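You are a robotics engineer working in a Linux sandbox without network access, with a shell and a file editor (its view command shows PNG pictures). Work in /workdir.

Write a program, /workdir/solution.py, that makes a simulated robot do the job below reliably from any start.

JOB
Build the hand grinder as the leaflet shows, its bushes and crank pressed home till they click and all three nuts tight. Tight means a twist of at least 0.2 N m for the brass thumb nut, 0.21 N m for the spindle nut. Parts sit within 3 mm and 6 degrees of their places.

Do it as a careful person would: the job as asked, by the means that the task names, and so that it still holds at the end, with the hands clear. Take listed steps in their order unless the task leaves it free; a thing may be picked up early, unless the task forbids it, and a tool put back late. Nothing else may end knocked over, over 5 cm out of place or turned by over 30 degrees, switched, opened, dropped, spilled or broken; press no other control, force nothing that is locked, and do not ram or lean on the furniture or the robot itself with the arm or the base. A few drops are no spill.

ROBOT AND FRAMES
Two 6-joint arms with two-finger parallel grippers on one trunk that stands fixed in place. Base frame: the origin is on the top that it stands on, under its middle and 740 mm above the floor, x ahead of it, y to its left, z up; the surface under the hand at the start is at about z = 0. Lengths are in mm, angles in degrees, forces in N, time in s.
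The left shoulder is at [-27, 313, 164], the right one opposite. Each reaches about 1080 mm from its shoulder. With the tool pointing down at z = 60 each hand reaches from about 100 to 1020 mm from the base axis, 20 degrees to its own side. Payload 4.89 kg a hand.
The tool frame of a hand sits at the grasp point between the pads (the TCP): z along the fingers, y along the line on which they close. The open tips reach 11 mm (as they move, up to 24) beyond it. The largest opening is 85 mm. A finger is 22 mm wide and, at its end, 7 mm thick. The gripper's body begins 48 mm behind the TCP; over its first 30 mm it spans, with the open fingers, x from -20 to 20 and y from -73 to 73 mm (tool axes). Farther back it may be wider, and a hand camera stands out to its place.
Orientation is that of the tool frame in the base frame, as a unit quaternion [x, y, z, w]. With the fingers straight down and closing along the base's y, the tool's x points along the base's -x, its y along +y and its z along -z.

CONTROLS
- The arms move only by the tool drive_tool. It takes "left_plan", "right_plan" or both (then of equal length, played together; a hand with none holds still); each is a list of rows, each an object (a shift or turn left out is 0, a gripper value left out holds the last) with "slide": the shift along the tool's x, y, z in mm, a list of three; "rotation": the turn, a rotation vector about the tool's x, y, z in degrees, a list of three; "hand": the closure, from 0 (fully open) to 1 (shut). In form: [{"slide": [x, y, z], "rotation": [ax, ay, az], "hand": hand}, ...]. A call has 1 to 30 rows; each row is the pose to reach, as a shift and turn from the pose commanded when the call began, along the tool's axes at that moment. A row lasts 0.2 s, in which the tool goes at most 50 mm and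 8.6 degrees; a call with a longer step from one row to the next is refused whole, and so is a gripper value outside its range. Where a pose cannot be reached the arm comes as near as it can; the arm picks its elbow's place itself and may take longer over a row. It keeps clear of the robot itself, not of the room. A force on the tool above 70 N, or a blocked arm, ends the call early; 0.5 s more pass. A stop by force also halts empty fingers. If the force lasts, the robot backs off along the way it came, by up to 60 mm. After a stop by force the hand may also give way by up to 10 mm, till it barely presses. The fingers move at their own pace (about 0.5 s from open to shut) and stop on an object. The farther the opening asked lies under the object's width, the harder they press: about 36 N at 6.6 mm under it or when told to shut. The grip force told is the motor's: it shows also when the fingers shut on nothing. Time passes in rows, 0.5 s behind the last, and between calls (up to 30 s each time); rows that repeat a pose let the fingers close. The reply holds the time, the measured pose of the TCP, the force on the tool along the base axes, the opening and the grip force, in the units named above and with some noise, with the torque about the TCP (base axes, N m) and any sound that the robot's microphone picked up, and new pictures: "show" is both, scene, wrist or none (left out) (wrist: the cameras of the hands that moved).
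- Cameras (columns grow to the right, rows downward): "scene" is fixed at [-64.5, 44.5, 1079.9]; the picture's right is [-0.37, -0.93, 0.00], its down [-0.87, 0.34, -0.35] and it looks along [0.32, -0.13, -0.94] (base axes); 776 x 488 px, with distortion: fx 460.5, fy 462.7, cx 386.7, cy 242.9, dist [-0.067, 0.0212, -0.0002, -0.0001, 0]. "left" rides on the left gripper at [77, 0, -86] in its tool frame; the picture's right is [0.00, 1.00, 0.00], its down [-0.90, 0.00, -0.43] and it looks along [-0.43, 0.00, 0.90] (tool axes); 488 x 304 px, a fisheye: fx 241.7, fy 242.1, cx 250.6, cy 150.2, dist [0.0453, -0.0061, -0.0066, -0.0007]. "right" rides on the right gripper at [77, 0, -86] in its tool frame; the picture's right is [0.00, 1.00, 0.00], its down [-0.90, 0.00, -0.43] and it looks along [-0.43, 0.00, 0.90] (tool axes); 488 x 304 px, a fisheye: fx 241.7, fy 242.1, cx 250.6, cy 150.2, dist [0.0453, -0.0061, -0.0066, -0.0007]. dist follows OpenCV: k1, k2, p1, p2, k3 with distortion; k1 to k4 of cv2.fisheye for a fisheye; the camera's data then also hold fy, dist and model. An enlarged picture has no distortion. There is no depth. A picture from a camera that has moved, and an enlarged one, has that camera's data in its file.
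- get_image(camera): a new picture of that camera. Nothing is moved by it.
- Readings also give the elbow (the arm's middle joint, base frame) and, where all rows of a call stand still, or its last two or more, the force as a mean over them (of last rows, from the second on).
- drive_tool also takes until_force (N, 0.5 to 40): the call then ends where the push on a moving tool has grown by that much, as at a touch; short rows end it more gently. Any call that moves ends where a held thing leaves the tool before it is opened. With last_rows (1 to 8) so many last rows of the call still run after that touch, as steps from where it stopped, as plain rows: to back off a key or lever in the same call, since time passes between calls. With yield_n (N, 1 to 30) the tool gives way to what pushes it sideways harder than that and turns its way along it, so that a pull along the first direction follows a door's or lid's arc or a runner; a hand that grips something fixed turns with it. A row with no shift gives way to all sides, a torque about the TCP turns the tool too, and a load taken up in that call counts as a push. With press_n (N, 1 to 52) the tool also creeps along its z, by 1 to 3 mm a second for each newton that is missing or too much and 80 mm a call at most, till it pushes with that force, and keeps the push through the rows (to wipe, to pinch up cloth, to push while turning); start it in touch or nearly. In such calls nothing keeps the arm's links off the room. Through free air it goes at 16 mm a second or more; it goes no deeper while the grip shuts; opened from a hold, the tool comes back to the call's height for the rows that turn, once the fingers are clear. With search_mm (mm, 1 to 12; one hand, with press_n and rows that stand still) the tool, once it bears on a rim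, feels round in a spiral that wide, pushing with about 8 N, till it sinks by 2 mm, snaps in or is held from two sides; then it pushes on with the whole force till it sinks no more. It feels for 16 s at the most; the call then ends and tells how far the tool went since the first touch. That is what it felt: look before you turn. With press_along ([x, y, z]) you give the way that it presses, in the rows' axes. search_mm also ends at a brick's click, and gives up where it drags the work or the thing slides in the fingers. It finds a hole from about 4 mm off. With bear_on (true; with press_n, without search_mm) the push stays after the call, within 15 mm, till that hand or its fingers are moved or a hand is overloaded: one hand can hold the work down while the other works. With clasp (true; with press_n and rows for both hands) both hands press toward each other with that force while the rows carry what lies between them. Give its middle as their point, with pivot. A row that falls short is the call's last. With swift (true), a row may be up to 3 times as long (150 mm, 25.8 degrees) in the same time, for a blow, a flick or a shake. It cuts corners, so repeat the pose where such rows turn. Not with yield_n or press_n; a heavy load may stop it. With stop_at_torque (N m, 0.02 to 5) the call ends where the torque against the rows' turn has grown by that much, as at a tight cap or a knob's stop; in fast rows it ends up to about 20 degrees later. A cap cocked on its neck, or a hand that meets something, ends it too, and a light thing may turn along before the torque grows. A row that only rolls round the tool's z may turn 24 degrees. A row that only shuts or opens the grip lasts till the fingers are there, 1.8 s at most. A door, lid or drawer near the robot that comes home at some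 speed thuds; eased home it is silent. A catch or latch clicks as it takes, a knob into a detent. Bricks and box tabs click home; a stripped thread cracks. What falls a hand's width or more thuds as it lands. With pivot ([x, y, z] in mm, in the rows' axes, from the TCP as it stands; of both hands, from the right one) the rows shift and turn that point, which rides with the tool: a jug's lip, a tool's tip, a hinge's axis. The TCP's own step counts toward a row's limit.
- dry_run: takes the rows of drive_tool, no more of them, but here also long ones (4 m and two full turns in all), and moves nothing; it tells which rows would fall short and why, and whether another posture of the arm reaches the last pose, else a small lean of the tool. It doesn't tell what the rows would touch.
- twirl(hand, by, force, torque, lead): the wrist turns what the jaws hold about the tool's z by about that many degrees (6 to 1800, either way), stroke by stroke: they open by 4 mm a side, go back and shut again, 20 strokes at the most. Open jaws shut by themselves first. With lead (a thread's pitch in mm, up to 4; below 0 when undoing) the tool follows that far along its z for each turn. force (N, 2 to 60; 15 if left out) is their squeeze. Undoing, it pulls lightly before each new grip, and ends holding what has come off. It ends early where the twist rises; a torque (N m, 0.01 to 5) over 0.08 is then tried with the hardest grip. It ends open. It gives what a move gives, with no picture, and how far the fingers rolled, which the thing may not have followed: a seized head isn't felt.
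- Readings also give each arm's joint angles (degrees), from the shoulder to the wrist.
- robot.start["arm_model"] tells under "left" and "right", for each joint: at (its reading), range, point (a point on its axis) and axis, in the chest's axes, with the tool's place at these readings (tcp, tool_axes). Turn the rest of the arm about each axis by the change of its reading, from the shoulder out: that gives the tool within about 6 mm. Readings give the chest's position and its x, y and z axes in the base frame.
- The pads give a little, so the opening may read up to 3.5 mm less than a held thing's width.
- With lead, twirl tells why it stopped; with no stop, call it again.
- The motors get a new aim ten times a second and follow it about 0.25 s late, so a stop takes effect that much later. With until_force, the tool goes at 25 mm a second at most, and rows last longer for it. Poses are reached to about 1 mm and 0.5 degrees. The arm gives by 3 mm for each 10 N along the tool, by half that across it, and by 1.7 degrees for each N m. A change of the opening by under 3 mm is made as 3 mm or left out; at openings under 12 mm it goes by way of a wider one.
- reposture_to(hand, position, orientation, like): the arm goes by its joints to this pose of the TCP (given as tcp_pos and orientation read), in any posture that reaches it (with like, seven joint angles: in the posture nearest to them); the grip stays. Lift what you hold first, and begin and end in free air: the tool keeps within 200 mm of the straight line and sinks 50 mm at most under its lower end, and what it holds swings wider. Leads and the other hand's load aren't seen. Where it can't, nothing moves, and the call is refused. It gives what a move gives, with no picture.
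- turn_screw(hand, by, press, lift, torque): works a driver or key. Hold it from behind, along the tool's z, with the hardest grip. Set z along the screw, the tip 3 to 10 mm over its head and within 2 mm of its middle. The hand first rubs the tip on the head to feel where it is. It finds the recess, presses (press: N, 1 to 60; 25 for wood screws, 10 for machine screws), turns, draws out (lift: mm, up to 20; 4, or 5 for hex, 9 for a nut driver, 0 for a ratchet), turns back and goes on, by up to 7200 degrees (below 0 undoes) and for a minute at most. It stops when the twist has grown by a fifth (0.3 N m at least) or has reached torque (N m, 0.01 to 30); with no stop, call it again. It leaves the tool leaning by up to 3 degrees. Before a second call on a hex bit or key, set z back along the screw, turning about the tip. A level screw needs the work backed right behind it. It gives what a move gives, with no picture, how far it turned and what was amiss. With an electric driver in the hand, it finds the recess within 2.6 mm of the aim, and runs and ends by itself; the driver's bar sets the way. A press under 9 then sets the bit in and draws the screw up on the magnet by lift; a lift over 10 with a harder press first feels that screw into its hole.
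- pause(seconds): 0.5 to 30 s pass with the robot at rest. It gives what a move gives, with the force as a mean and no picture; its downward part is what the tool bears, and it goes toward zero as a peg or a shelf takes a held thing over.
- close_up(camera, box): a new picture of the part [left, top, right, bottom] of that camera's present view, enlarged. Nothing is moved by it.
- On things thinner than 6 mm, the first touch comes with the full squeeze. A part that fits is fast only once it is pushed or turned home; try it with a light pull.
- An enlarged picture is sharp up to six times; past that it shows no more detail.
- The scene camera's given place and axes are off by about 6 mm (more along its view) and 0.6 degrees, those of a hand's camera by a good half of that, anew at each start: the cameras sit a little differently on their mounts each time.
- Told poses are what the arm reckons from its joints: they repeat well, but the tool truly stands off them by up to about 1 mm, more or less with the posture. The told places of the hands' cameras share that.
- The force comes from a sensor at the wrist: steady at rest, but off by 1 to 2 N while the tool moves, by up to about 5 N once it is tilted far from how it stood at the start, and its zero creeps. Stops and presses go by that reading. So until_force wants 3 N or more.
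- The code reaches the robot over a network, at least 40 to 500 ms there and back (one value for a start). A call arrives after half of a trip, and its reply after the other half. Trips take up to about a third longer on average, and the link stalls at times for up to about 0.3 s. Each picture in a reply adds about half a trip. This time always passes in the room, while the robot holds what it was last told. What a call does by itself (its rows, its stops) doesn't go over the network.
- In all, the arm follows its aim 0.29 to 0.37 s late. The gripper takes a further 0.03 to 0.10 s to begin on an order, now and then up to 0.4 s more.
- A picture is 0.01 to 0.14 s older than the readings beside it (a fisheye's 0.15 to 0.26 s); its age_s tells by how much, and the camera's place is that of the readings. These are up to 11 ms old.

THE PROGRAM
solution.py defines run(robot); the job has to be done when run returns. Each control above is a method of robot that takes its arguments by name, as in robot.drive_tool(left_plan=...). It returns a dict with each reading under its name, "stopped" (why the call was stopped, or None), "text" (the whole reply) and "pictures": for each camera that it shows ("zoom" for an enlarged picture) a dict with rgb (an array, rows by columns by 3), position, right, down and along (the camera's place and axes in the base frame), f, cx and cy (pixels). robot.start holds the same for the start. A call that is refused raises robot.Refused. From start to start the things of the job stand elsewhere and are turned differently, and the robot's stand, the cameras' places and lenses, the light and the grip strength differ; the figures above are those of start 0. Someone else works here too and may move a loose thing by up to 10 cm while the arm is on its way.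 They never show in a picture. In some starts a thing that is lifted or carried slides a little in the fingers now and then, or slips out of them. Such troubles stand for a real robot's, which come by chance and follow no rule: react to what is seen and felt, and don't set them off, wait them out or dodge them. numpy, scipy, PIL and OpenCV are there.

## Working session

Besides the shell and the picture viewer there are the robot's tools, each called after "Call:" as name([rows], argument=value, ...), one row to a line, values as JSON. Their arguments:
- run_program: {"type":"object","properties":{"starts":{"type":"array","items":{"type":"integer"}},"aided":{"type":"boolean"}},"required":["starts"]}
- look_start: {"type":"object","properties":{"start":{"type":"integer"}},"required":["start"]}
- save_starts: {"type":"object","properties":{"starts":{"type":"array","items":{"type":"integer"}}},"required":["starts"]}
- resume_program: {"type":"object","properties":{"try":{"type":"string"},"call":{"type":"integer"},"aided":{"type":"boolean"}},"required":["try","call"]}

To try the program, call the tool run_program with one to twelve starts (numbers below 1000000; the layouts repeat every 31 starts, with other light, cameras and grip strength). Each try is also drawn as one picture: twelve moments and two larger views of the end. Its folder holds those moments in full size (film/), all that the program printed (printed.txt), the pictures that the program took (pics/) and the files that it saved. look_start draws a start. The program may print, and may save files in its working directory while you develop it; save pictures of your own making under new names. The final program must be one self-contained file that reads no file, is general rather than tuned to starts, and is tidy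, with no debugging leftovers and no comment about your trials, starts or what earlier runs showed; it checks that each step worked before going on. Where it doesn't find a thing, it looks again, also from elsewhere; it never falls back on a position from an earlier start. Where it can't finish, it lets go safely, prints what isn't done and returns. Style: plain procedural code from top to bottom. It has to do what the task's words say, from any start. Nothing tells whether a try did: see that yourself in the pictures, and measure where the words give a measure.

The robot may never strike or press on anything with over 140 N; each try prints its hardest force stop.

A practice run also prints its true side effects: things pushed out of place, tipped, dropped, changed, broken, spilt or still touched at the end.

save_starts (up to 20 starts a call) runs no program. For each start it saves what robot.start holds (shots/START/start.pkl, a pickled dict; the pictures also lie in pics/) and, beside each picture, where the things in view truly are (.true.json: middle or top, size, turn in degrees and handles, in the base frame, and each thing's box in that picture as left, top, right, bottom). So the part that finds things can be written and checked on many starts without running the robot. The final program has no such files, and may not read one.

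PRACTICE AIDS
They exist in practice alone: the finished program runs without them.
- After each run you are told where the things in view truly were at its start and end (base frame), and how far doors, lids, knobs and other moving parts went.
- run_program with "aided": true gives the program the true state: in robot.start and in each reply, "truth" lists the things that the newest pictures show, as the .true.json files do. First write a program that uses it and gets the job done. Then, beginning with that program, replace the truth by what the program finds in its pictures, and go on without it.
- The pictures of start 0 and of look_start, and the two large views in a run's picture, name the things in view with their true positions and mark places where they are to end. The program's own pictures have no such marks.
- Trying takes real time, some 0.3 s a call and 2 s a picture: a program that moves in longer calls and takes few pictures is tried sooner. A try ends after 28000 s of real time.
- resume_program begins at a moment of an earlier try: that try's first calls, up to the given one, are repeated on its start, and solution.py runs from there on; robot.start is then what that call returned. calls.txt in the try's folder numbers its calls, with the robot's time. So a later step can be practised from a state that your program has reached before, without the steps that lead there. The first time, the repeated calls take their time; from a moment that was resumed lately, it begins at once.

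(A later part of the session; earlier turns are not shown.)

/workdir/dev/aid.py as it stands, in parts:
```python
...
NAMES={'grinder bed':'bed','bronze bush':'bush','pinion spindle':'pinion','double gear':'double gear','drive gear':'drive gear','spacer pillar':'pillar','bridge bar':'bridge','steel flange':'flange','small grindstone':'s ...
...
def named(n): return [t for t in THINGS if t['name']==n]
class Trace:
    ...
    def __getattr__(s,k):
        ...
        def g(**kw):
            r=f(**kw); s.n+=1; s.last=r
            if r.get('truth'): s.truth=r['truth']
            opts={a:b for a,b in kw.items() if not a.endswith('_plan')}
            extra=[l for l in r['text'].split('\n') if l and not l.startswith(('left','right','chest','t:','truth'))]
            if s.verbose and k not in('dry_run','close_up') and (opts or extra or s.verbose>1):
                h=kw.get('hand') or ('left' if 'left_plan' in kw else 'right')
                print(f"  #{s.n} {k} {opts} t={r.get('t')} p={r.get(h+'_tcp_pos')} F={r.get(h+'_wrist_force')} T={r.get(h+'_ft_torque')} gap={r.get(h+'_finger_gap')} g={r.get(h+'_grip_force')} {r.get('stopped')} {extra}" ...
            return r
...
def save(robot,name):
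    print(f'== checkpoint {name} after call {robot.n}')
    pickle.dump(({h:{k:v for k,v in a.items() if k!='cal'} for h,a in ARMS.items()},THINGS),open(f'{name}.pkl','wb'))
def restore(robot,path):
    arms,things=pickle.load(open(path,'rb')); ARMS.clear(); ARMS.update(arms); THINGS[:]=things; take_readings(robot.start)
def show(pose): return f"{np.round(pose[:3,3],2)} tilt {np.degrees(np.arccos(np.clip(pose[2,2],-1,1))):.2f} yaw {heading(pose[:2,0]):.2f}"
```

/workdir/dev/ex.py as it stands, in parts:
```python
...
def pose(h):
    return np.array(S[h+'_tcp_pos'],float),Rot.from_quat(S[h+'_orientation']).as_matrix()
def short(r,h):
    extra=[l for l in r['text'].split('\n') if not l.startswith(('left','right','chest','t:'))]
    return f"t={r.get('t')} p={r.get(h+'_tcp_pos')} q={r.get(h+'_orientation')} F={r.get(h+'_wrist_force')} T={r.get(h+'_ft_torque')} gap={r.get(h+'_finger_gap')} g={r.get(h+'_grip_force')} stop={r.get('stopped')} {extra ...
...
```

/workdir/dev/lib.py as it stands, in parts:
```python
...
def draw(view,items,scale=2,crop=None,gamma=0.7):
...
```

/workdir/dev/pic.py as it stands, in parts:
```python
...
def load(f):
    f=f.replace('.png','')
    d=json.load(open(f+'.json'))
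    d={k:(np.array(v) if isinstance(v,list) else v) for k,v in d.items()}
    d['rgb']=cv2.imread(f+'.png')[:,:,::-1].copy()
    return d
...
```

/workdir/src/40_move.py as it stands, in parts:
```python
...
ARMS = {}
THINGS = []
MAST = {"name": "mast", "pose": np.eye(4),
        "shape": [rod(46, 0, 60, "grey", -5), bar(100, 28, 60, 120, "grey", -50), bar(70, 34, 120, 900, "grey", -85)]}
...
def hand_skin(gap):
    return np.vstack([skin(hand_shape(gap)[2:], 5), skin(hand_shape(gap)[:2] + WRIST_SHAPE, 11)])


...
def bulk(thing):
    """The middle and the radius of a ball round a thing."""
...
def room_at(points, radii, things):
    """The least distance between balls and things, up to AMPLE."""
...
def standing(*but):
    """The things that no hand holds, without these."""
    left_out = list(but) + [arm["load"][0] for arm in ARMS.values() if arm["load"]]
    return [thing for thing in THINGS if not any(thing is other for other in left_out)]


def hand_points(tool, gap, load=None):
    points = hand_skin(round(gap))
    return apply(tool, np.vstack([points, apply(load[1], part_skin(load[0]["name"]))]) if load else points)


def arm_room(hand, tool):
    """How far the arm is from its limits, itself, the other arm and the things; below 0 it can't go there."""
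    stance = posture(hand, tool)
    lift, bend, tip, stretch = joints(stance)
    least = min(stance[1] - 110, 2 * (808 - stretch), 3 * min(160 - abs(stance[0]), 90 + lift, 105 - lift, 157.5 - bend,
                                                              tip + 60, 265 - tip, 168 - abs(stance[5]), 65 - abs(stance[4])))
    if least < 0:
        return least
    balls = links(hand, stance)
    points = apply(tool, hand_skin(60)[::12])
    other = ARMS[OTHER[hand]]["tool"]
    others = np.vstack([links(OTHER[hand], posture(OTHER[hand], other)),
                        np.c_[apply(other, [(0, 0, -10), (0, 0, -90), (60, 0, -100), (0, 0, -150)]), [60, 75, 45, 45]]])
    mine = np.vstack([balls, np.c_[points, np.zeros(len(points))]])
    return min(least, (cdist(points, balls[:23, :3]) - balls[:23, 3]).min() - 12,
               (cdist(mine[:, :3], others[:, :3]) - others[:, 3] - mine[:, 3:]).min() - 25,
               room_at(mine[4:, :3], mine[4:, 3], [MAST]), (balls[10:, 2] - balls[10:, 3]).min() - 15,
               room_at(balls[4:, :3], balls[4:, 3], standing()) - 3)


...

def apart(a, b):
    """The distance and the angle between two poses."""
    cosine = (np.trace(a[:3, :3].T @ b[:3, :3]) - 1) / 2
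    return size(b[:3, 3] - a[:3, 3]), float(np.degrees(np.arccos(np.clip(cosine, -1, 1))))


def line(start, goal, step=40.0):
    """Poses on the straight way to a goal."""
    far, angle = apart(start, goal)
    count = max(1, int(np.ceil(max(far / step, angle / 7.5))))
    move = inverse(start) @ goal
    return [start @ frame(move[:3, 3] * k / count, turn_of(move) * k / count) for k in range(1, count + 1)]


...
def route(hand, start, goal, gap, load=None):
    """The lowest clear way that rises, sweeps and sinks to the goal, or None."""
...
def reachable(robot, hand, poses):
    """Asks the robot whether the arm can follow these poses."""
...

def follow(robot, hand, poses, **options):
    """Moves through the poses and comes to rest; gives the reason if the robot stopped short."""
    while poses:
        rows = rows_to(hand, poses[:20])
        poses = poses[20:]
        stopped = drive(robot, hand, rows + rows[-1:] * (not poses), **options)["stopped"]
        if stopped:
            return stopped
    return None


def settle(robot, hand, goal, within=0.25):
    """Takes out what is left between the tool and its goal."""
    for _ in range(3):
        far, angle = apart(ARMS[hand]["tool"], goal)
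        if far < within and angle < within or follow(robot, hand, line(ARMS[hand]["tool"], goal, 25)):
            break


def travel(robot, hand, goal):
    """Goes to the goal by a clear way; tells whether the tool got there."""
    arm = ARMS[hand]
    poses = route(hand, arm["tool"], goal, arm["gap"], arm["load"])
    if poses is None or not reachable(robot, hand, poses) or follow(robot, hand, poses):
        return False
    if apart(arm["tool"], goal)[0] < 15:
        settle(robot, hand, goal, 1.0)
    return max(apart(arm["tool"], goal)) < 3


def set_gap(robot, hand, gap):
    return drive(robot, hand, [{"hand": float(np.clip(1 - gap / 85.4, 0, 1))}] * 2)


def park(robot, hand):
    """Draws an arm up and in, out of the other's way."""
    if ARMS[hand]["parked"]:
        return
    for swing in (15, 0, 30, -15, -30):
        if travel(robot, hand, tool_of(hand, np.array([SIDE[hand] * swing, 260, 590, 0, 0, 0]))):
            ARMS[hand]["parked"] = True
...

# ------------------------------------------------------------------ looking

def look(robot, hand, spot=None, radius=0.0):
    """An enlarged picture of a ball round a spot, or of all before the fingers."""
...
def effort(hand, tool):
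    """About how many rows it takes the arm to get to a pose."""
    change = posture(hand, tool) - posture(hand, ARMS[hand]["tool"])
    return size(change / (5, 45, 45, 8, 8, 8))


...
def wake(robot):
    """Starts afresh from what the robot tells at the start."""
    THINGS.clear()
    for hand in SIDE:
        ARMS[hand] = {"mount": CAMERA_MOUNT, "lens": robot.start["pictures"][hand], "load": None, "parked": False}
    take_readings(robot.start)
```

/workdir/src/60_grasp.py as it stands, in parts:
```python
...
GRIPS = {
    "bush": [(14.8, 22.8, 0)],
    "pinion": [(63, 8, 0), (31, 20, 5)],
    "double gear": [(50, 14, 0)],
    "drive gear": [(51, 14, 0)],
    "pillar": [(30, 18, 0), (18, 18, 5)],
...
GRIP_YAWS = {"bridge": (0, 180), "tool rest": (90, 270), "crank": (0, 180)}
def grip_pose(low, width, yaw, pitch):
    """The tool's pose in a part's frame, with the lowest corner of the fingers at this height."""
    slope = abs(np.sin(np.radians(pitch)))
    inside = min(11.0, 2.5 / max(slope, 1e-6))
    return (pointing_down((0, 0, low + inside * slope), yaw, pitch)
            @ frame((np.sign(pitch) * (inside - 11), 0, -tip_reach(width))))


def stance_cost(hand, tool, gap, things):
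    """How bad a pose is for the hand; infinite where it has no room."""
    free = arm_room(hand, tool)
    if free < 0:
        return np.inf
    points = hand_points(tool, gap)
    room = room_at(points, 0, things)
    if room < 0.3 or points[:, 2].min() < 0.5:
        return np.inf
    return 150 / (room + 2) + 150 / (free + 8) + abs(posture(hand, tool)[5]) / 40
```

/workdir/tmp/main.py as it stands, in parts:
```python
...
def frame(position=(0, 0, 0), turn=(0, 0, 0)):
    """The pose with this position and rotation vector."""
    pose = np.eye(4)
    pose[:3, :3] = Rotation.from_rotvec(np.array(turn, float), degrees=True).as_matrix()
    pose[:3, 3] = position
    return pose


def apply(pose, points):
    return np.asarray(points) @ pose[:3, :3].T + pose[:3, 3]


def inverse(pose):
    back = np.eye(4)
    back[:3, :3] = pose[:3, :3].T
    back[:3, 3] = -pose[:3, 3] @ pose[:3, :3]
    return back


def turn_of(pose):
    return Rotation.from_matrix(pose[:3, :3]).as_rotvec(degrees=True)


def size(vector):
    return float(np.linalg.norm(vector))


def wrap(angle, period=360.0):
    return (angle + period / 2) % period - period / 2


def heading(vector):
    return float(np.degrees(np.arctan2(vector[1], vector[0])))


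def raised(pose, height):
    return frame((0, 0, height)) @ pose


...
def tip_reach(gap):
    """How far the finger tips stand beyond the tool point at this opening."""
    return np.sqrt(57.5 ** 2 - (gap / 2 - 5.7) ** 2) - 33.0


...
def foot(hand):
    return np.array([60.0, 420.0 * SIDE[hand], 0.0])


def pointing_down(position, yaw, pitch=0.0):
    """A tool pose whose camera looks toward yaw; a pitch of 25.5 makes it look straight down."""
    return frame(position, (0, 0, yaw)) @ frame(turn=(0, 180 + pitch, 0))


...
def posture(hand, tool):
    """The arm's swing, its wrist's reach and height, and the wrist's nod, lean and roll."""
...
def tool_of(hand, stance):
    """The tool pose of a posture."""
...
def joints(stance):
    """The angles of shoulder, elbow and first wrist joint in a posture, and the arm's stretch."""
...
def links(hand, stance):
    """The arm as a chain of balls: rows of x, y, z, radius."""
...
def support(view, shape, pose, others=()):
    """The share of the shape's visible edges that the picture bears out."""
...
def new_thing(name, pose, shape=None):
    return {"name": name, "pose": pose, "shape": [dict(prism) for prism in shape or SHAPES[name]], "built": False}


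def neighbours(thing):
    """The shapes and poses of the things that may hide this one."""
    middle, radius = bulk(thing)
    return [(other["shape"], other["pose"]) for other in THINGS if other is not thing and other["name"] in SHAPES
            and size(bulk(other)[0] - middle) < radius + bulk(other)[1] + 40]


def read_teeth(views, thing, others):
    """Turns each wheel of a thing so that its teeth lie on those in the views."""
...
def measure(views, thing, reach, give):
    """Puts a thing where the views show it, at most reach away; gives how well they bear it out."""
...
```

```bash
cd /workdir; cat runs/014_start3/printed.txt | cut -c1-130
```

```text
 move [-258.7  -12.5 -135.5] err [0.17 0.14 0.4 ] [-0.32  0.17 -0.16] [24.3, -15.4, 0.0, 125.0, 109.8, 89.7, -5.9]
hold move [0. 0. 0.] err [0.08 0.18 0.2 ] [-0.24 -0.08 -0.13] [24.3, -15.3, 0.0, 124.9, 109.6, 89.7, -5.8]
hold move [0. 0. 0.] err [0.08 0.18 0.2 ] [-0.24 -0.08 -0.13] [24.3, -15.3, 0.0, 124.9, 109.6, 89.7, -5.8]
up move [ 0.  0. 10.] err [-0.14  0.17  0.4 ] [-0.24 -0.08 -0.13] [24.3, -15.8, 0.0, 123.7, 107.9, 89.7, -5.8]
up move [ 0.  0. 10.] err [-0.01  0.22  0.6 ] [-0.24 -0.08 -0.13] [24.3, -16.3, 0.0, 122.5, 106.1, 89.7, -5.8]
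up move [0.  0.  0.5] err [-0.01  0.22 -0.  ] [-0.24 -0.08 -0.13] [24.3, -16.3, 0.0, 122.5, 106.1, 89.7, -5.8]
up move [0.  0.  0.5] err [-0.22 -0.01  0.6 ] [-0.24 -0.08 -0.13] [24.3, -16.3, 0.0, 122.3, 106.0, 89.7, -5.8]
up move [ 0.   0.  -0.3] err [-0.23  0.22 -0.2 ] [-0.24 -0.08 -0.13] [24.3, -16.3, 0.0, 122.5, 106.2, 89.7, -5.8]
up move [ 0.   0.  -0.3] err [-0.23  0.22  0.2 ] [-0.24 -0.08 -0.13] [24.3, -16.3, 0.0, 122.5, 106.2, 89.7, -5.8]
up move [ 0.   0.  -0.3] err [-0.23  0.22  0.5 ] [-0.24 -0.08 -0.13] [24.3, -16.3, 0.0, 122.5, 106.2, 89.7, -5.8]
up move [ 0.   0.  -0.3] err [-0.23  0.22  0.8 ] [-0.24 -0.08 -0.13] [24.3, -16.3, 0.0, 122.5, 106.2, 89.7, -5.8]
up move [ 0.   0.  -0.3] err [-0.09  0.04 -0.1 ] [-0.24 -0.08 -0.13] [24.3, -16.2, 0.0, 122.6, 106.3, 89.7, -5.8]
up move [ 0.   0.  -0.3] err [-0.09  0.04  0.3 ] [-0.24 -0.08 -0.13] [24.3, -16.2, 0.0, 122.6, 106.3, 89.7, -5.8]
up move [ 0.   0.  -0.3] err [-0.09  0.04  0.6 ] [-0.24 -0.08 -0.13] [24.3, -16.2, 0.0, 122.6, 106.3, 89.7, -5.8]
up move [ 0.   0.  -0.3] err [-0.18  0.08 -0.1 ] [-0.24 -0.08 -0.13] [24.3, -16.2, 0.0, 122.7, 106.5, 89.7, -5.8]
up move [  0.   0. -10.] err [-0.01  0.22  0.3 ] [-0.24 -0.08 -0.13] [24.3, -15.7, 0.0, 123.9, 108.1, 89.7, -5.8]
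up move [  0.   0. -10.] err [0.22 0.23 0.5 ] [-0.24 -0.08 -0.13] [24.3, -15.1, 0.0, 125.0, 109.8, 89.7, -5.8]
ahead move [10.  0.  0.] err [0.32 0.47 0.3 ] [-0.23  0.04 -0.13] [24.4, -13.6, 0.0, 123.9, 110.3, 89.8, -5.7]
ahead move [10.  0.  0.] err [0.58 0.09 0.5 ] [-0.24 -0.08 -0.13] [24.3, -12.0, 0.0, 122.7, 110.7, 89.8, -5.8]
ahead move [0.5 0.  0. ] err [-0.01  0.13  0.4 ] [-0.24 -0.08 -0.13] [24.3, -12.1, 0.0, 122.8, 110.7, 89.7, -5.8]
ahead move [0.5 0.  0. ] err [-0.51  0.13  0.4 ] [-0.24 -0.08 -0.13] [24.3, -12.1, 0.0, 122.8, 110.7, 89.7, -5.8]
ahead move [-0.3 -0.   0. ] err [-0.21  0.13  0.4 ] [-0.24 -0.08 -0.13] [24.3, -12.1, 0.0, 122.8, 110.7, 89.7, -5.8]
ahead move [-0.3 -0.   0. ] err [0.09 0.13 0.4 ] [-0.24 -0.08 -0.13] [24.3, -12.1, 0.0, 122.8, 110.7, 89.7, -5.8]
ahead move [-0.3 -0.   0. ] err [0.39 0.13 0.4 ] [-0.24 -0.08 -0.13] [24.3, -12.1, 0.0, 122.8, 110.7, 89.7, -5.8]
ahead move [-0.3 -0.   0. ] err [-0.1  -0.17  0.4 ] [-0.24 -0.08 -0.13] [24.2, -12.2, 0.0, 122.9, 110.6, 89.7, -5.9]
ahead move [-0.3 -0.   0. ] err [ 0.2  -0.17  0.4 ] [-0.24 -0.08 -0.13] [24.3, -12.2, 0.0, 122.9, 110.6, 89.7, -5.9]
ahead move [-0.3 -0.   0. ] err [ 0.5  -0.17  0.4 ] [-0.24 -0.08 -0.13] [24.3, -12.2, 0.0, 122.9, 110.6, 89.7, -5.9]
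ahead move [-0.3 -0.   0. ] err [ 0.8  -0.17  0.4 ] [-0.24 -0.08 -0.13] [24.3, -12.2, 0.0, 122.9, 110.6, 89.7, -5.9]
ahead move [-0.3 -0.   0. ] err [-0.05 -0.53  0.3 ] [-0.24 -0.08 -0.13] [24.2, -12.4, 0.0, 123.0, 110.6, 89.7, -5.9]
ahead move [-10.  -0.   0.] err [-0.22 -0.18  0.2 ] [-0.24 -0.08 -0.13] [24.3, -13.9, 0.0, 124.2, 110.2, 89.7, -5.9]
ahead move [-10.  -0.   0.] err [ 0.05  0.17 -0.2 ] [-0.24 -0.08 -0.13] [24.3, -15.4, 0.0, 125.3, 109.8, 89.7, -5.8]
aside move [ 0.3 10.   0. ] err [-0.58  0.37  0.2 ] [-0.22  0.04 -0.13] [25.9, -14.9, 0.0, 124.9, 110.0, 89.8, -4.2]
aside move [ 0.6 10.   0. ] err [ 0.04  0.4  -0.2 ] [-0.22  0.05 -0.13] [27.6, -14.1, 0.0, 124.3, 110.2, 89.8, -2.5]
aside move [0.  0.5 0. ] err [-0.03 -0.19 -0.1 ] [-0.25 -0.06 -0.13] [27.5, -14.1, 0.0, 124.4, 110.2, 89.7, -2.6]
aside move [0.  0.5 0. ] err [-0.06 -0.69 -0.1 ] [-0.25 -0.06 -0.13] [27.5, -14.1, 0.0, 124.4, 110.2, 89.7, -2.6]
aside move [-0.  -0.3  0. ] err [-0.04 -0.39 -0.1 ] [-0.25 -0.06 -0.13] [27.5, -14.1, 0.0, 124.4, 110.2, 89.7, -2.6]
aside move [-0.  -0.3  0. ] err [-0.02 -0.09 -0.1 ] [-0.25 -0.06 -0.13] [27.5, -14.1, 0.0, 124.4, 110.2, 89.7, -2.6]
aside move [-0.  -0.3  0. ] err [-0.01  0.21 -0.1 ] [-0.25 -0.06 -0.13] [27.5, -14.1, 0.0, 124.4, 110.2, 89.7, -2.6]
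aside move [-0.  -0.3  0. ] err [ 0.01  0.51 -0.1 ] [-0.25 -0.06 -0.13] [27.5, -14.1, 0.0, 124.4, 110.2, 89.7, -2.6]
aside move [-0.  -0.3  0. ] err [ 0.1   0.09 -0.1 ] [-0.25 -0.06 -0.13] [27.4, -14.2, 0.0, 124.4, 110.2, 89.7, -2.7]
aside move [-0.  -0.3  0. ] err [ 0.12  0.39 -0.1 ] [-0.25 -0.06 -0.13] [27.4, -14.1, 0.0, 124.4, 110.2, 89.7, -2.7]
aside move [-0.  -0.3  0. ] err [ 0.13  0.69 -0.1 ] [-0.25 -0.06 -0.13] [27.4, -14.1, 0.0, 124.4, 110.2, 89.7, -2.7]
aside move [-0.  -0.3  0. ] err [ 0.58 -0.13 -0.1 ] [-0.25 -0.06 -0.13] [27.2, -14.2, 0.0, 124.4, 110.2, 89.7, -2.9]
aside move [ -0.2 -10.    0. ] err [0.18 0.52 0.2 ] [-0.25 -0.07 -0.13] [25.7, -14.9, 0.0, 124.9, 110.0, 89.7, -4.4]
aside move [  0. -10.   0.] err [ 0.35  0.56 -0.1 ] [-0.24 -0.08 -0.13] [24.1, -15.4, 0.0, 125.2, 109.8, 89.7, -6.0]
down move [ 0.  0. -3.] err [ 0.31  0.47 -0.1 ] [-0.24 -0.08 -0.13] [24.1, -15.2, 0.0, 125.6, 110.3, 89.7, -6.0]
down move [ 0.  0. -3.] err [0.18 0.42 0.9 ] [-0.24 -0.08 -0.13] [24.1, -15.1, 0.0, 125.8, 110.7, 89.7, -6.0]
down move [ 0.  0. -3.] err [0.36 0.33 0.7 ] [-0.24 -0.08 -0.13] [24.1, -14.9, 0.0, 126.2, 111.2, 89.7, -6.0]
down move [ 0.  0. -3.] err [0.04 0.59 0.8 ] [-0.24 -0.08 -0.13] [24.1, -14.7, 0.0, 126.5, 111.8, 89.7, -6.0]
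down move [ 0.  0. -3.] err [0.18 0.42 0.6 ] [-0.24 -0.08 -0.13] [24.1, -14.5, 0.0, 126.9, 112.3, 89.7, -6.0]
down move [ 0.  0. -3.] err [0.14 0.32 0.6 ] [-0.24 -0.08 -0.13] [24.1, -14.3, 0.0, 127.2, 112.9, 89.7, -6.0]
down move [ 0.  0. -3.] err [0.35 0.56 0.5 ] [-0.24 -0.08 -0.13] [24.1, -14.1, 0.0, 127.6, 113.4, 89.7, -6.0]
down move [ 0.  0. -3.] err [0.31 0.47 0.5 ] [-0.24 -0.08 -0.13] [24.1, -13.9, 0.0, 127.9, 114.0, 89.7, -6.0]
slow move [ 0.  0. -8.] err [0.22 0.51 0.2 ] [-0.24 -0.08 -0.13] [24.1, -13.3, 0.0, 128.8, 115.4, 89.7, -6.0]
slow move [ 0.  0. -8.] err [-0.26  0.17 -0.1 ] [-0.24 -0.08 -0.13] [24.1, -12.8, 0.0, 129.8, 116.9, 89.7, -6.0]
slow move [ 0.  0. -8.] err [-0.12  0.22  0.7 ] [-0.24 -0.08 -0.13] [24.1, -12.2, 0.0, 130.5, 118.3, 89.7, -6.0]
slow move [ 0.  0. -8.] err [-0.04  0.41  0.3 ] [-0.24 -0.08 -0.13] [24.1, -11.4, 0.0, 131.4, 119.9, 89.7, -6.0]
slow move [ 0.  0. -8.] err [-0.13  0.45  0.6 ] [-0.24 -0.08 -0.13] [24.1, -10.7, 0.0, 132.2, 121.4, 89.7, -6.0]
slow move [ 0.  0. -8.] err [-0.4   0.35  0.  ] [-0.24 -0.08 -0.13] [24.1, -9.9, 0.0, 133.0, 123.1, 89.7, -6.0]
roll move [0. 0. 0.] err [-0.49  0.39 -0.1 ] [-0.35 -0.07  0.2 ] [24.1, -9.9, 0.0, 133.0, 123.0, 89.8, -10.7]
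roll move [0. 0. 0.] err [-0.49  0.39 -0.1 ] [-0.23  0.02  0.23] [24.1, -9.9, 0.0, 133.0, 123.0, 89.8, -15.6]
roll move [0. 0. 0.] err [-0.49  0.39 -0.1 ] [-0.23  0.02 -0.07] [24.1, -9.9, 0.0, 133.0, 123.0, 89.8, -15.6]
roll move [0. 0. 0.] err [-0.49  0.39 -0.2 ] [-0.24 -0.1   0.14] [24.1, -9.9, 0.0, 133.0, 123.0, 89.8, -15.1]
roll move [0. 0. 0.] err [-0.49  0.39 -0.2 ] [-0.24 -0.1  -0.16] [24.1, -9.9, 0.0, 133.0, 123.0, 89.8, -15.1]
roll move [0. 0. 0.] err [-0.49  0.39 -0.2 ] [-0.35 -0.09  0.01] [24.1, -9.9, 0.0, 133.0, 123.0, 89.8, -14.6]
roll move [0. 0. 0.] err [-0.62  0.34 -0.1 ] [-0.24 -0.08  0.08] [24.1, -9.9, 0.0, 133.0, 123.0, 89.8, -9.6]
```

```bash
cd /workdir; python3 - <<'E'
p='/workdir/src/40_move.py'; s=open(p).read()
a=s.index('def arm_room'); b=s.index('def apart')
s=s[:a]+'''def arm_balls(hand, tool):
    """An arm with its hand as balls."""
    round_hand = np.c_[apply(tool, [(0, 0, -10), (0, 0, -90), (60, 0, -100), (0, 0, -150)]), [60, 75, 45, 45]]
    return np.vstack([links(hand, posture(hand, tool)), round_hand])


def arm_room(hand, tool, other=None):
    """How far an arm keeps from its limits, itself, the other arm and the things; below 0 it can't go there."""
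    stance = posture(hand, tool)
    lift, bend, tip, stretch = joints(stance)
    spare = min(160 - abs(stance[0]), 90 + lift, 105 - lift, 157.5 - bend, tip + 60, 265 - tip,
                65 - abs(stance[4]), 168 - abs(stance[5]))
    least = min(stance[1] - 110, 2 * (808 - stretch), 3 * spare)
    if least < 0:
        return least
    balls, points = links(hand, stance), apply(tool, hand_skin(60)[::12])
    mine = np.vstack([balls, np.c_[points, np.zeros(len(points))]])
    others = arm_balls(OTHER[hand], ARMS[OTHER[hand]]["aim"] if other is None else other)
    return min(least, (cdist(points, balls[:23, :3]) - balls[:23, 3]).min() - 12,
               (cdist(mine[:, :3], others[:, :3]) - others[:, 3] - mine[:, 3:]).min() - 20,
               room_at(mine[4:, :3], mine[4:, 3], [MAST]), (balls[10:, 2] - balls[10:, 3]).min() - 15,
               room_at(balls[4:, :3], balls[4:, 3], standing()) - 3)


# ------------------------------------------------------------------ moving
# An arm's "aim" is the pose last commanded and its "tool" the pose last measured.


def take_readings(reply):
    for hand, arm in ARMS.items():
        if hand + "_tcp_pos" in reply:
            turn = Rotation.from_quat(reply[hand + "_orientation"]).as_rotvec(degrees=True)
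            arm.update(tool=frame(reply[hand + "_tcp_pos"], turn), gap=reply[hand + "_finger_gap"],
                       force=np.array(reply[hand + "_wrist_force"]), torque=np.array(reply[hand + "_ft_torque"]))
            if arm["load"]:
                arm["load"][0]["pose"] = arm["tool"] @ arm["load"][1]
    return reply


def rows_to(hand, poses):
    steps = [inverse(ARMS[hand]["aim"]) @ pose for pose in poses]
    return [{"slide": step[:3, 3].tolist(), "rotation": turn_of(step).tolist()} for step in steps]


def drive(robot, hand, rows, **options):
    """Plays rows and keeps track of the aim, which is drawn toward the measured pose."""
    arm = ARMS[hand]
    reply = take_readings(robot.drive_tool(**{hand + "_plan": rows}, **options))
    slide = rows[-1].get("slide", (0, 0, 0))
    aim = arm["aim"] @ frame(slide, rows[-1].get("rotation", (0, 0, 0)))
    shift, turn = arm["tool"][:3, 3] - aim[:3, 3], turn_of(arm["tool"] @ inverse(aim))
    trust = 0.2 if size(slide[:2]) > 10 else 0.0
    arm["aim"] = frame(turn=turn * np.where(np.abs(turn) > 0.6, 1, trust)) @ aim
    arm["aim"][:3, 3] = aim[:3, 3] + shift * np.where(np.abs(shift) > 1.1, 1, trust)
    return reply


'''+s[b:]
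a=s.index('def follow'); b=s.index('# ------------------------------------------------------------------ looking')
s=s[:a]+'''def follow(robot, hand, poses, **options):
    """Moves through the poses and comes to rest; gives the reason if the robot stopped short."""
    while poses:
        rows = rows_to(hand, poses[:22])
        poses = poses[22:]
        stopped = drive(robot, hand, rows + rows[-1:] * (not poses), **options)["stopped"]
        if stopped or poses and apart(ARMS[hand]["aim"], poses[0])[0] > 49.5:
            return stopped or "fell short"
    return None


def go_straight(robot, hand, goal, step=40.0, **options):
    return follow(robot, hand, line(ARMS[hand]["aim"], goal, step), **options)


def travel(robot, hand, goal):
    """Goes to the goal by a clear way; tells whether the tool got there."""
    arm = ARMS[hand]
    poses = route(hand, arm["aim"], goal, arm["gap"], arm["load"])
    if poses is None or not reachable(robot, hand, poses) or follow(robot, hand, poses):
        return False
    if 1.2 < max(apart(arm["tool"], goal)) < 25:
        go_straight(robot, hand, goal)
    return max(apart(arm["tool"], goal)) < 3


def set_gap(robot, hand, gap, rows=2):
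    return drive(robot, hand, [{"hand": float(np.clip(1 - gap / 85.4, 0, 1))}] * rows)


def parking(hand, spots):
    """Resting poses for an arm while the other works at these spots, the best first."""
    columns = np.vstack([np.linspace((*spot[:2], 100), (*spot[:2], 450), 5) for spot in spots])
    columns = np.vstack([columns, (columns + foot(OTHER[hand])) / 2 + (0, 0, 350)])
    tools = [tool_of(hand, np.array([SIDE[hand] * swing, reach, 610, 0, 0, 0]))
             for swing, reach in ((-35, 280), (-10, 280), (15, 280), (45, 360), (80, 420), (115, 420))]
    if hand_points(ARMS[hand]["aim"], 85)[:, 2].min() > 150:
        tools.append(ARMS[hand]["aim"])

    def merit(tool):
        balls = arm_balls(hand, tool)
        return min((cdist(columns, balls[:, :3]) - balls[:, 3]).min(), 190) - effort(hand, tool) / 2

    return sorted((tool for tool in tools if arm_room(hand, tool) > 0), key=merit, reverse=True) or [ARMS[hand]["aim"]]


def make_way(robot, hand, spots):
    """Gets the other arm out of the way of this hand's work at these spots."""
    other = OTHER[hand]
    for tool in parking(other, spots):
        if max(apart(tool, ARMS[other]["aim"])) < 5 or travel(robot, other, tool):
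            return


'''+s[b:]
s=s.replace('''change = posture(hand, tool) - posture(hand, ARMS[hand]["tool"])''','''change = posture(hand, tool) - posture(hand, ARMS[hand]["aim"])''')
s=s.replace(''', "load": None, "parked": False}
    take_readings(robot.start)
''',''', "load": None}
    take_readings(robot.start)
    for arm in ARMS.values():
        arm["aim"] = arm["tool"]
''')
open(p,'w').write(s)
p='/workdir/dev/aid.py'; s=open(p).read()
s=s.replace("THINGS[:]=things; take_readings(robot.start)","THINGS[:]=things; take_readings(robot.start)\n    for a in ARMS.values(): a.setdefault('aim',a['tool'])")
s=s.replace("pickle.dump(({h:{k:v for k,v in a.items() if k!='cal'} for h,a in ARMS.items()},THINGS),open(f'{name}.pkl','wb'))","pickle.dump(({h:{k:v for k,v in a.items() if k!='cal'} for h,a in ARMS.items()},THINGS,robot.n),open(f'{name}.pkl','wb'))")
s=s.replace("arms,things=pickle.load(open(path,'rb'));","arms,things,*n=pickle.load(open(path,'rb')); robot.n=(n or [47])[0];")
s=s.replace('''{r.get('stopped')} {extra}"[:700])''','''{[e[:150] for e in extra]}")''')
open(p,'w').write(s)
E
cat >> src/60_grasp.py <<'E'


def best_of(hand, tools, gap, things, other):
    """The cost and the number of the best of some poses."""
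    return min([(stance_cost(hand, tool, gap, things, other), k) for k, tool in enumerate(tools)] + [(np.inf, 0)])


def plan_move(part, seats):
    """The best hand and grip to take a part with, and the seat to bring it to; None if there is none."""
    name, plans = part["name"], []
    spots = [part["pose"][:3, 3], seats[0][:3, 3]]
    alone = [new_thing(name, np.eye(4))]
    for hand in SIDE:
        other = parking(OTHER[hand], spots)[0]
        for pitch in (0, 12, -12, 25, -25, 38, -38, 50, -50, 62, -62):
            for low, width, cost in GRIPS[name]:
                cost += 1.5 * abs(pitch) + size(spots[0] - foot(hand)) / 60
                grips = [grip_pose(low, width, yaw, pitch) for yaw in GRIP_YAWS.get(name, range(0, 360, 15))]
                if any(cost > plan["cost"] for plan in plans) or room_at(hand_points(grips[0], width + 2), 0, alone) < 0.4:
                    continue
                grips = [grip for grip in grips if abs((part["pose"] @ grip)[2, 1]) < 0.12]
                taking, k = best_of(hand, [part["pose"] @ grip for grip in grips], width + 12, standing(part), other)
                if taking < np.inf:
                    giving, n = best_of(hand, [seat @ grips[k] for seat in seats], width + 6, standing(part), other)
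                    plans.append({"cost": cost + taking + giving, "hand": hand, "grip": grips[k], "width": width, "seat": n})
    plans = [plan for plan in plans if plan["cost"] < np.inf]
    return min(plans, key=lambda plan: plan["cost"]) if plans else None
E
sed -i 's/def stance_cost(hand, tool, gap, things):/def stance_cost(hand, tool, gap, things, other=None):/; s/free = arm_room(hand, tool)$/free = arm_room(hand, tool, other)/' src/60_grasp.py
cat > dev/exp1.py <<'E'
import sys; sys.path.insert(0,'/workdir/dev')
from aid import *
def snap(view,items,name):
    cv2.imwrite(name+'.png',draw(view,[(t['shape'],t['pose'],neighbours(t)) for t in items],1))
def pick(robot,part,seat,yaws=range(0,360,15)):
    bed=named('bed')[0]; seats=[seat@frame(turn=(0,0,y)) for y in yaws]
    t0=time.process_time(); plan=plan_move(part,[bed['pose']@s for s in seats]); name=part['name']
    hand,g,width=plan['hand'],plan['grip'],plan['width']; arm=ARMS[hand]
    print('PICK',name,hand,round(plan['cost']),show(g),round(time.process_time()-t0,2))
    make_way(robot,hand,[part['pose'][:3,3],bed['pose'][:3,3]])
    top=max(p['high'] for p in part['shape']); middle,radius=bulk(part)
    set_gap(robot,hand,width+16)
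    low=hand_points(part['pose']@g,width)[:,2].min(); up=middle[2]+radius-low
    over=raised(part['pose']@g,up+25)
    A=raised(over,25)@frame((-65,0,0))
    views=[]
    for T in (A,over):
        if arm_room(hand,T)>0 and travel(robot,hand,T): views.append(look(robot,hand,middle,radius+10))
        else: print('no view')
    p0=part['pose']; s=measure(views,part,8,(4,4,2,.01,.01,4 if name in GRIP_YAWS else .01))
    print(name,'from',show(p0),'to',show(part['pose']),'support',round(s,2))
    for i,v in enumerate(views): snap(v,[part],f'{robot.n}_{i}')
    goal=part['pose']@g
    go_straight(robot,hand,raised(goal,up+8))
    follow(robot,hand,line(arm['aim'],goal,5),until_force=8)
    set_gap(robot,hand,0,4)
    v=look(robot,hand,middle,radius+4); p0=part['pose']
    s=measure([v],part,0,(1,1,.1,.01,.01,2 if name in GRIP_YAWS else .01)); snap(v,[part],f'{robot.n}_g')
    print('gap',arm['gap'],arm['force'],'gripped',np.round((inverse(arm['tool'])@p0)[:3,3],2),np.round((inverse(arm['tool'])@part['pose'])[:3,3],2),round(s,2))
    arm['load']=(part,inverse(arm['tool'])@part['pose'])
    go_straight(robot,hand,raised(arm['aim'],30),15)
    return hand,seats[plan['seat']]
def hover(robot,hand,seat,rise):
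    arm=ARMS[hand]; part,held=arm['load']; bed=named('bed')[0]
    assert travel(robot,hand,raised(bed['pose']@seat@inverse(held),rise))
    middle,radius=bulk(part)
    v=look(robot,hand,(bed['pose']@seat)[:3,3],110); p0=bed['pose']
    s=measure([v],bed,0,(2,2,1,.01,.01,1)); print('bed',show(p0),'->',show(bed['pose']),round(s,2)); snap(v,[bed,part],f'{robot.n}_b')
    v=look(robot,hand,middle,radius+4); read_teeth([v],part,neighbours(part))
    P=fit([v],part['shape'],part['pose'],np.array([1,.5,1,1,2,1]),axes=arm['tool'][:3,:3],others=neighbours(part))
    print('held',np.round(held[:3,3],2),np.round((inverse(arm['tool'])@P)[:3,3],2),np.round(turn_of(inverse(part['pose'])@P),2),round(support(v,part['shape'],P),2)); snap(v,[part],f'{robot.n}_h')
    return bed['pose']@seat@inverse(held)
def build(part,seat):
    bed=named('bed')[0]
    for p in part['shape']:
        q=dict(p); q['at']=apply(seat,np.r_[p['at'],0])[:2]; q['low']+=seat[2,3]; q['high']+=seat[2,3]; q['phase']+=heading(seat[:2,0]); bed['shape'].append(q)
    bed.pop('ball',None); THINGS[:]=[t for t in THINGS if t is not part]
def off(hand,goal): return np.round(ARMS[hand]['tool'][:3,3]-goal[:3,3],2)
def lower(robot,hand,goal,depth,force=8,below=2):
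    go_straight(robot,hand,raised(goal,depth+4))
    r=follow(robot,hand,line(ARMS[hand]['aim'],raised(goal,-below),3),until_force=force); print('lowered',off(hand,goal),np.round(ARMS[hand]['force'],1)); return off(hand,goal)[2]
def release(robot,hand,seat,up):
    arm=ARMS[hand]; part=arm['load'][0]; arm['load']=None; set_gap(robot,hand,arm['gap']+7); build(part,seat); go_straight(robot,hand,raised(arm['aim'],up),15)
def press(robot,hand,spot,f=35):
    arm=ARMS[hand]; bed=named('bed')[0]; set_gap(robot,hand,0)
    tops=[pointing_down(apply(bed['pose'],spot)+(0,0,tip_reach(0)),y) for y in range(0,360,15)]
    top=min(tops,key=lambda T:stance_cost(hand,raised(T,4),0,standing())+effort(hand,T))
    assert travel(robot,hand,raised(top,7))
    r=drive(robot,hand,[{}]*10,press_n=f); print('pressed',off(hand,top))
    go_straight(robot,hand,raised(arm['aim'],50))
def true_of(robot,name): print([(t['centre'],t['yaw'],t['tilt'],t['foot_top_z']) for t in robot.truth if NAMES.get(t['name'])==name])
E
cat > solution.py <<'E'
import sys; sys.path.insert(0,'/workdir/dev')
from exp1 import *
def run(robot):
    robot=Trace(robot,1); restore(robot,'/workdir/runs/011_start3/cal.pkl')
    named('leaflet')[0]['pose']=frame((680,44,0))
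    for part,x in zip(named('bush'),(-46,0,46)):
        hand,seat=pick(robot,part,frame((x,0,15)))
        goal=hover(robot,hand,seat,24); lower(robot,hand,goal,14,10); release(robot,hand,seat,25); press(robot,hand,(x,0,37))
    save(robot,'bushes')
    hand,seat=pick(robot,named('pinion')[0],frame((46,0,20)))
    goal=hover(robot,hand,seat,27); lower(robot,hand,goal,17,8,8)
    r=drive(robot,hand,[{}]*8,press_n=10); print(off(hand,goal))
    release(robot,hand,seat,70); true_of(robot,'pinion')
    save(robot,'pinion')
E
```

```text
(no output)
```

Call:
resume_program(try="011_start3", call=47, aided=true)

```text
start 3: the program ran to its end; ended at 194 s after 106 calls; force stops 0; side effects: none; picture: runs/015_start3/film.png
truly, at the start (base frame, mm): grinder bed middle [287.0, -31.0, 49.0], turned 70.0 degrees; drive gear middle [353.0, 362.0, 46.0], turned 75.0 degrees; double gear middle [90.0, 204.0, 34.0], turned 27.0 degrees; pinion spindle middle [208.0, 165.0, 56.0], turned 167.0 degrees; spacer pillar middle [465.0, -233.0, 50.0], turned -93.0 degrees; spacer pillar middle [462.0, -288.0, 50.0], turned -93.0 degrees; bridge bar middle [456.0, -70.0, 5.0], turned -86.0 degrees; steel flange middle [348.0, -210.0, 4.0], turned 46.0 degrees; small grindstone middle [340.0, -385.0, 8.0], turned -3.0 degrees; steel flange middle [247.0, -313.0, 4.0], turned 72.0 degrees; tool rest middle [420.0, -518.0, 42.0], turned -168.0 degrees; bronze bush middle [547.0, 224.0, 11.0], turned -51.0 degrees; bronze bush middle [187.0, 294.0, 11.0], turned 169.0 degrees; bronze bush middle [134.0, 46.0, 11.0], turned 98.0 degrees; brass thumb nut middle [92.0, -31.0, 7.0], turned -119.0 degrees; brass thumb nut middle [275.0, -238.0, 7.0], turned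 67.0 degrees
truly, at the end (base frame, mm): grinder bed middle [287.0, -31.0, 49.0], turned 70.0 degrees; drive gear middle [353.0, 362.0, 46.0], turned 75.0 degrees; double gear middle [90.0, 204.0, 34.0], turned 27.0 degrees; pinion spindle middle [295.0, 15.0, 76.0], turned 99.0 degrees; spacer pillar middle [465.0, -233.0, 50.0], turned -93.0 degrees; spacer pillar middle [462.0, -288.0, 50.0], turned -93.0 degrees; bridge bar middle [456.0, -70.0, 5.0], turned -86.0 degrees; steel flange middle [348.0, -210.0, 4.0], turned 46.0 degrees; small grindstone middle [340.0, -385.0, 8.0], turned -3.0 degrees; steel flange middle [247.0, -313.0, 4.0], turned 72.0 degrees; tool rest middle [420.0, -518.0, 42.0], turned -168.0 degrees; bronze bush middle [263.0, -71.0, 27.0], turned -93.0 degrees; bronze bush middle [279.0, -28.0, 27.0], turned 145.0 degrees; bronze bush middle [295.0, 15.0, 27.0], turned 69.0 degrees; brass thumb nut middle [92.0, -31.0, 7.0], turned -119.0 degrees; brass thumb nut middle [275.0, -238.0, 7.0], turned 67.0 degrees
 8 (right hand): the force on the tool changed by as much as was asked; the commanded pose now lies on the row's line, as far along as t"]
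lowered [-0.2  -0.09  1.54] [0.  0.  1.8]
  #101 drive_tool {'press_n': 35} t=125.3 p=[279.5, -28.7, 61.8] F=[-6.6, -7.2, 34.3] T=[-0.2, 0.21, 0.03] gap=0.0 g=26.9 ['heard: snap']
pressed [ 0.63 -0.18  0.24]
PICK bush left 64 [ 0.    0.   39.02] tilt 180.00 yaw 45.00 1.48
bush from [134.  46.   0.] tilt 0.00 yaw 98.00 to [134.69  45.61  -0.38] tilt 0.00 yaw 98.00 support 0.77
  #115 drive_tool {'until_force': 8} t=146.6 p=[135.4, 45.6, 39.0] F=[0.3, 0.5, 0.1] T=[-0.07, 0.05, 0.01] gap=38.7 g=0.0 []
gap 21.9 [0.4 0.2 0.2] gripped [ 0.65 -0.44 39.38] [ 0.61 -0.35 39.38] 0.45
bed [278.94 -28.48   0.34] tilt 0.14 yaw 69.31 -> [279.08 -28.58   0.29] tilt 0.13 yaw 69.46 0.76
held [ 0.61 -0.35 39.38] [-0.25  0.18 39.98] [-0.91  0.32  0.01] 0.79
  #124 drive_tool {'until_force': 10} t=155.5 p=[295.8, 14.2, 56.5] F=[0.0, 0.0, 1.7] T=[-0.01, 0.04, 0.01] gap=21.9 g=36.3 ["stopped in row 8 (left hand): the force on the tool changed by as much as was asked; the commanded pose now lies on the row's line, as far along as th"]
lowered [0.18 0.12 1.75] [0.  0.  1.7]
  #130 drive_tool {'press_n': 35} t=164.0 p=[294.7, 14.6, 62.1] F=[-5.9, 7.2, 35.7] T=[0.18, 0.28, 0.03] gap=0.0 g=26.9 ['heard: snap']
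pressed [-0.45  0.15  0.51]
== checkpoint bushes after call 131
PICK pinion left 24 [ 0.   -0.   87.47] tilt 180.00 yaw -15.00 0.53
pinion from [208. 165.   0.] tilt 0.00 yaw 167.00 to [208.7  164.7    1.23] tilt 0.00 yaw 167.00 support 0.74
  #141 drive_tool {'until_force': 8} t=176.6 p=[208.2, 163.9, 88.3] F=[0.4, -0.1, 0.9] T=[0.02, 0.08, 0.01] gap=24.0 g=0.1 []
gap 8.1 [ 0.1 -0.1  1.4] gripped [ 0.31  1.75 87.26] [ 0.33  1.16 87.28] 0.55
bed [279.08 -28.58   0.29] tilt 0.13 yaw 69.46 -> [279.37 -28.5   -0.37] tilt 0.13 yaw 69.47 0.77
held [ 0.33  1.16 87.28] [ 0.17  0.28 87.76] [ 0.48 -0.2  -2.16] 0.65
  #150 drive_tool {'until_force': 8} t=187.0 p=[295.5, 14.3, 108.7] F=[0.5, 0.0, 1.4] T=[-0.01, 0.0, 0.02] gap=8.1 g=37.0 ["stopped in row 9 (left hand): the force on the tool changed by as much as was asked; the commanded pose now lies on the row's line, as far along as th"]
lowered [ 0.58 -0.25  1.7 ] [0.5 0.  1.4]
  #151 drive_tool {'press_n': 10} t=189.3 p=[295.6, 14.2, 108.7] F=[-0.7, 1.3, 8.8] T=[0.03, 0.1, 0.01] gap=8.1 g=36.2 []
[ 0.68 -0.35  1.7 ]
[([295.0, 15.0, 76.0], 99.0, 0, [20.0, 131.0])]
== checkpoint pinion after call 153
```

```bash
cd /workdir; cat runs/015_start3/printed.txt | cut -c1-200 | head -28
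```

```text
PICK bush left 95 [-10.5 -10.5  37.1] tilt 155.00 yaw -135.00 1.03
bush from [547. 224.   0.] tilt 0.00 yaw -51.00 to [547.5  224.3    0.24] tilt 0.00 yaw -51.00 support 0.71
  #58 drive_tool {'until_force': 8} t=63.0 p=[533.0, 226.7, 37.5] F=[0.5, -1.0, 1.7] T=[0.18, 0.19, 0.1] gap=39.3 g=0.1 []
gap 21.9 [ 0.5 -1.   0.8] gripped [ 2.72 -0.79 40.24] [ 2.54 -0.62 40.28] 0.41
bed [278.62 -28.28   0.07] tilt 0.14 yaw 69.32 -> [279.49 -28.24   0.68] tilt 0.14 yaw 69.39 0.79
held [ 2.54 -0.62 40.28] [ 2.3  -0.01 40.33] [0.85 0.61 0.  ] 0.51
  #68 drive_tool {'until_force': 10} t=73.9 p=[253.7, -59.9, 66.2] F=[-1.4, -1.6, 0.0] T=[0.21, 0.13, 0.06] gap=21.9 g=36.6 ["stopped in row 4 (left hand): the force on the tool changed by as much as 
lowered [-0.61 -0.19 12.99] [-1.4 -1.6  0. ]
  #74 drive_tool {'press_n': 35} t=82.7 p=[263.7, -71.7, 62.1] F=[-5.0, 9.4, 36.7] T=[0.26, 0.34, -0.04] gap=0.0 g=26.7 ['heard: snap']
pressed [ 0.48 -0.37  0.29]
PICK bush right 73 [ 0.    0.   39.02] tilt 180.00 yaw 75.00 1.28
no view
bush from [187. 294.   0.] tilt 0.00 yaw 169.00 to [186.78 294.18  -0.51] tilt 0.00 yaw 169.00 support 0.77
  #86 drive_tool {'until_force': 8} t=106.6 p=[185.9, 294.3, 39.4] F=[0.0, 0.2, 0.3] T=[-0.03, 0.0, 0.0] gap=38.7 g=0.1 []
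gap 21.9 [0.1 0.4 0.4] gripped [-0.26 -1.02 39.91] [-0.27 -0.83 39.91] 0.43
bed [279.49 -28.24   0.68] tilt 0.14 yaw 69.39 -> [278.94 -28.48   0.34] tilt 0.14 yaw 69.31 0.86
held [-0.27 -0.83 39.91] [-0.77 -0.64 40.32] [-0.45 -0.07 -0.  ] 0.44
  #95 drive_tool {'until_force': 10} t=116.8 p=[278.0, -28.3, 56.8] F=[0.0, 0.0, 1.8] T=[-0.03, 0.0, 0.02] gap=21.9 g=37.0 ["stopped in row 8 (right hand): the force on the tool changed by as much as 
lowered [-0.2  -0.09  1.54] [0.  0.  1.8]
  #101 drive_tool {'press_n': 35} t=125.3 p=[279.5, -28.7, 61.8] F=[-6.6, -7.2, 34.3] T=[-0.2, 0.21, 0.03] gap=0.0 g=26.9 ['heard: snap']
pressed [ 0.63 -0.18  0.24]
PICK bush left 64 [ 0.    0.   39.02] tilt 180.00 yaw 45.00 1.48
bush from [134.  46.   0.] tilt 0.00 yaw 98.00 to [134.69  45.61  -0.38] tilt 0.00 yaw 98.00 support 0.77
  #115 drive_tool {'until_force': 8} t=146.6 p=[135.4, 45.6, 39.0] F=[0.3, 0.5, 0.1] T=[-0.07, 0.05, 0.01] gap=38.7 g=0.0 []
gap 21.9 [0.4 0.2 0.2] gripped [ 0.65 -0.44 39.38] [ 0.61 -0.35 39.38] 0.45
bed [278.94 -28.48   0.34] tilt 0.14 yaw 69.31 -> [279.08 -28.58   0.29] tilt 0.13 yaw 69.46 0.76
held [ 0.61 -0.35 39.38] [-0.25  0.18 39.98] [-0.91  0.32  0.01] 0.79
  #124 drive_tool {'until_force': 10} t=155.5 p=[295.8, 14.2, 56.5] F=[0.0, 0.0, 1.7] T=[-0.01, 0.04, 0.01] gap=21.9 g=36.3 ["stopped in row 8 (left hand): the force on the tool changed by as much as 
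```

```bash
cd /workdir; cat >> dev/exp1.py <<'E'
def mesh_error(robot,hand,seat,fixed_teeth,fixed_x,wheel_teeth,view=None):
    arm=ARMS[hand]; part,held=arm['load']; bed=named('bed')[0]
    A=[p for p in bed['shape'] if p['teeth']==fixed_teeth and abs(p['at'][0]-fixed_x)<1][0]
    B=[p for p in part['shape'] if p['teeth']==wheel_teeth][0]
    th=heading(seat[:2,3]-A['at'])
    fa=(th-A['phase'])*A['teeth']/360; fb=(th+180-B['phase']-heading(seat[:2,0]))*B['teeth']/360
    return wrap(fa+fb-.5,1)*360/B['teeth']
E
cat > solution.py <<'E'
import sys; sys.path.insert(0,'/workdir/dev')
from exp1 import *
def run(robot):
    robot=Trace(robot,1); restore(robot,'/workdir/runs/015_start3/pinion.pkl'); bed=named('bed')[0]
    hand,seat=pick(robot,named('double gear')[0],frame((0,0,20))); arm=ARMS[hand]; part=arm['load'][0]
    goal=hover(robot,hand,seat,27)
    v=look(robot,hand,apply(bed['pose'],(35,0,52)),35); read_teeth([v],bed,neighbours(bed)); snap(v,[bed,part],'mesh0')
    e=mesh_error(robot,hand,seat,14,46,32); print('mesh error',e)
    seat=seat@frame(turn=(0,0,e+5.6)); print(mesh_error(robot,hand,seat,14,46,32))
    goal=bed['pose']@seat@inverse(arm['load'][1])
    lower(robot,hand,goal,17,5,4)
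    v=look(robot,hand,apply(bed['pose'],(35,0,52)),35); snap(v,[bed,part],'mesh1')
    save(robot,'tooth')
    r=drive(robot,hand,[{'rotation':[0,0,a]} for a in np.linspace(1,12,12)],press_n=3); print(off(hand,goal))
    v=look(robot,hand,apply(bed['pose'],(35,0,52)),35); snap(v,[bed,part],'mesh2')
    r=drive(robot,hand,[{'rotation':[0,0,a]} for a in (8,-8,8,-8,8,-8,0,0)],press_n=3); print(off(hand,goal))
    v=look(robot,hand,apply(bed['pose'],(35,0,52)),35); snap(v,[bed,part],'mesh3')
    true_of(robot,'pinion');true_of(robot,'double gear')
E
```

```text
(no output)
```

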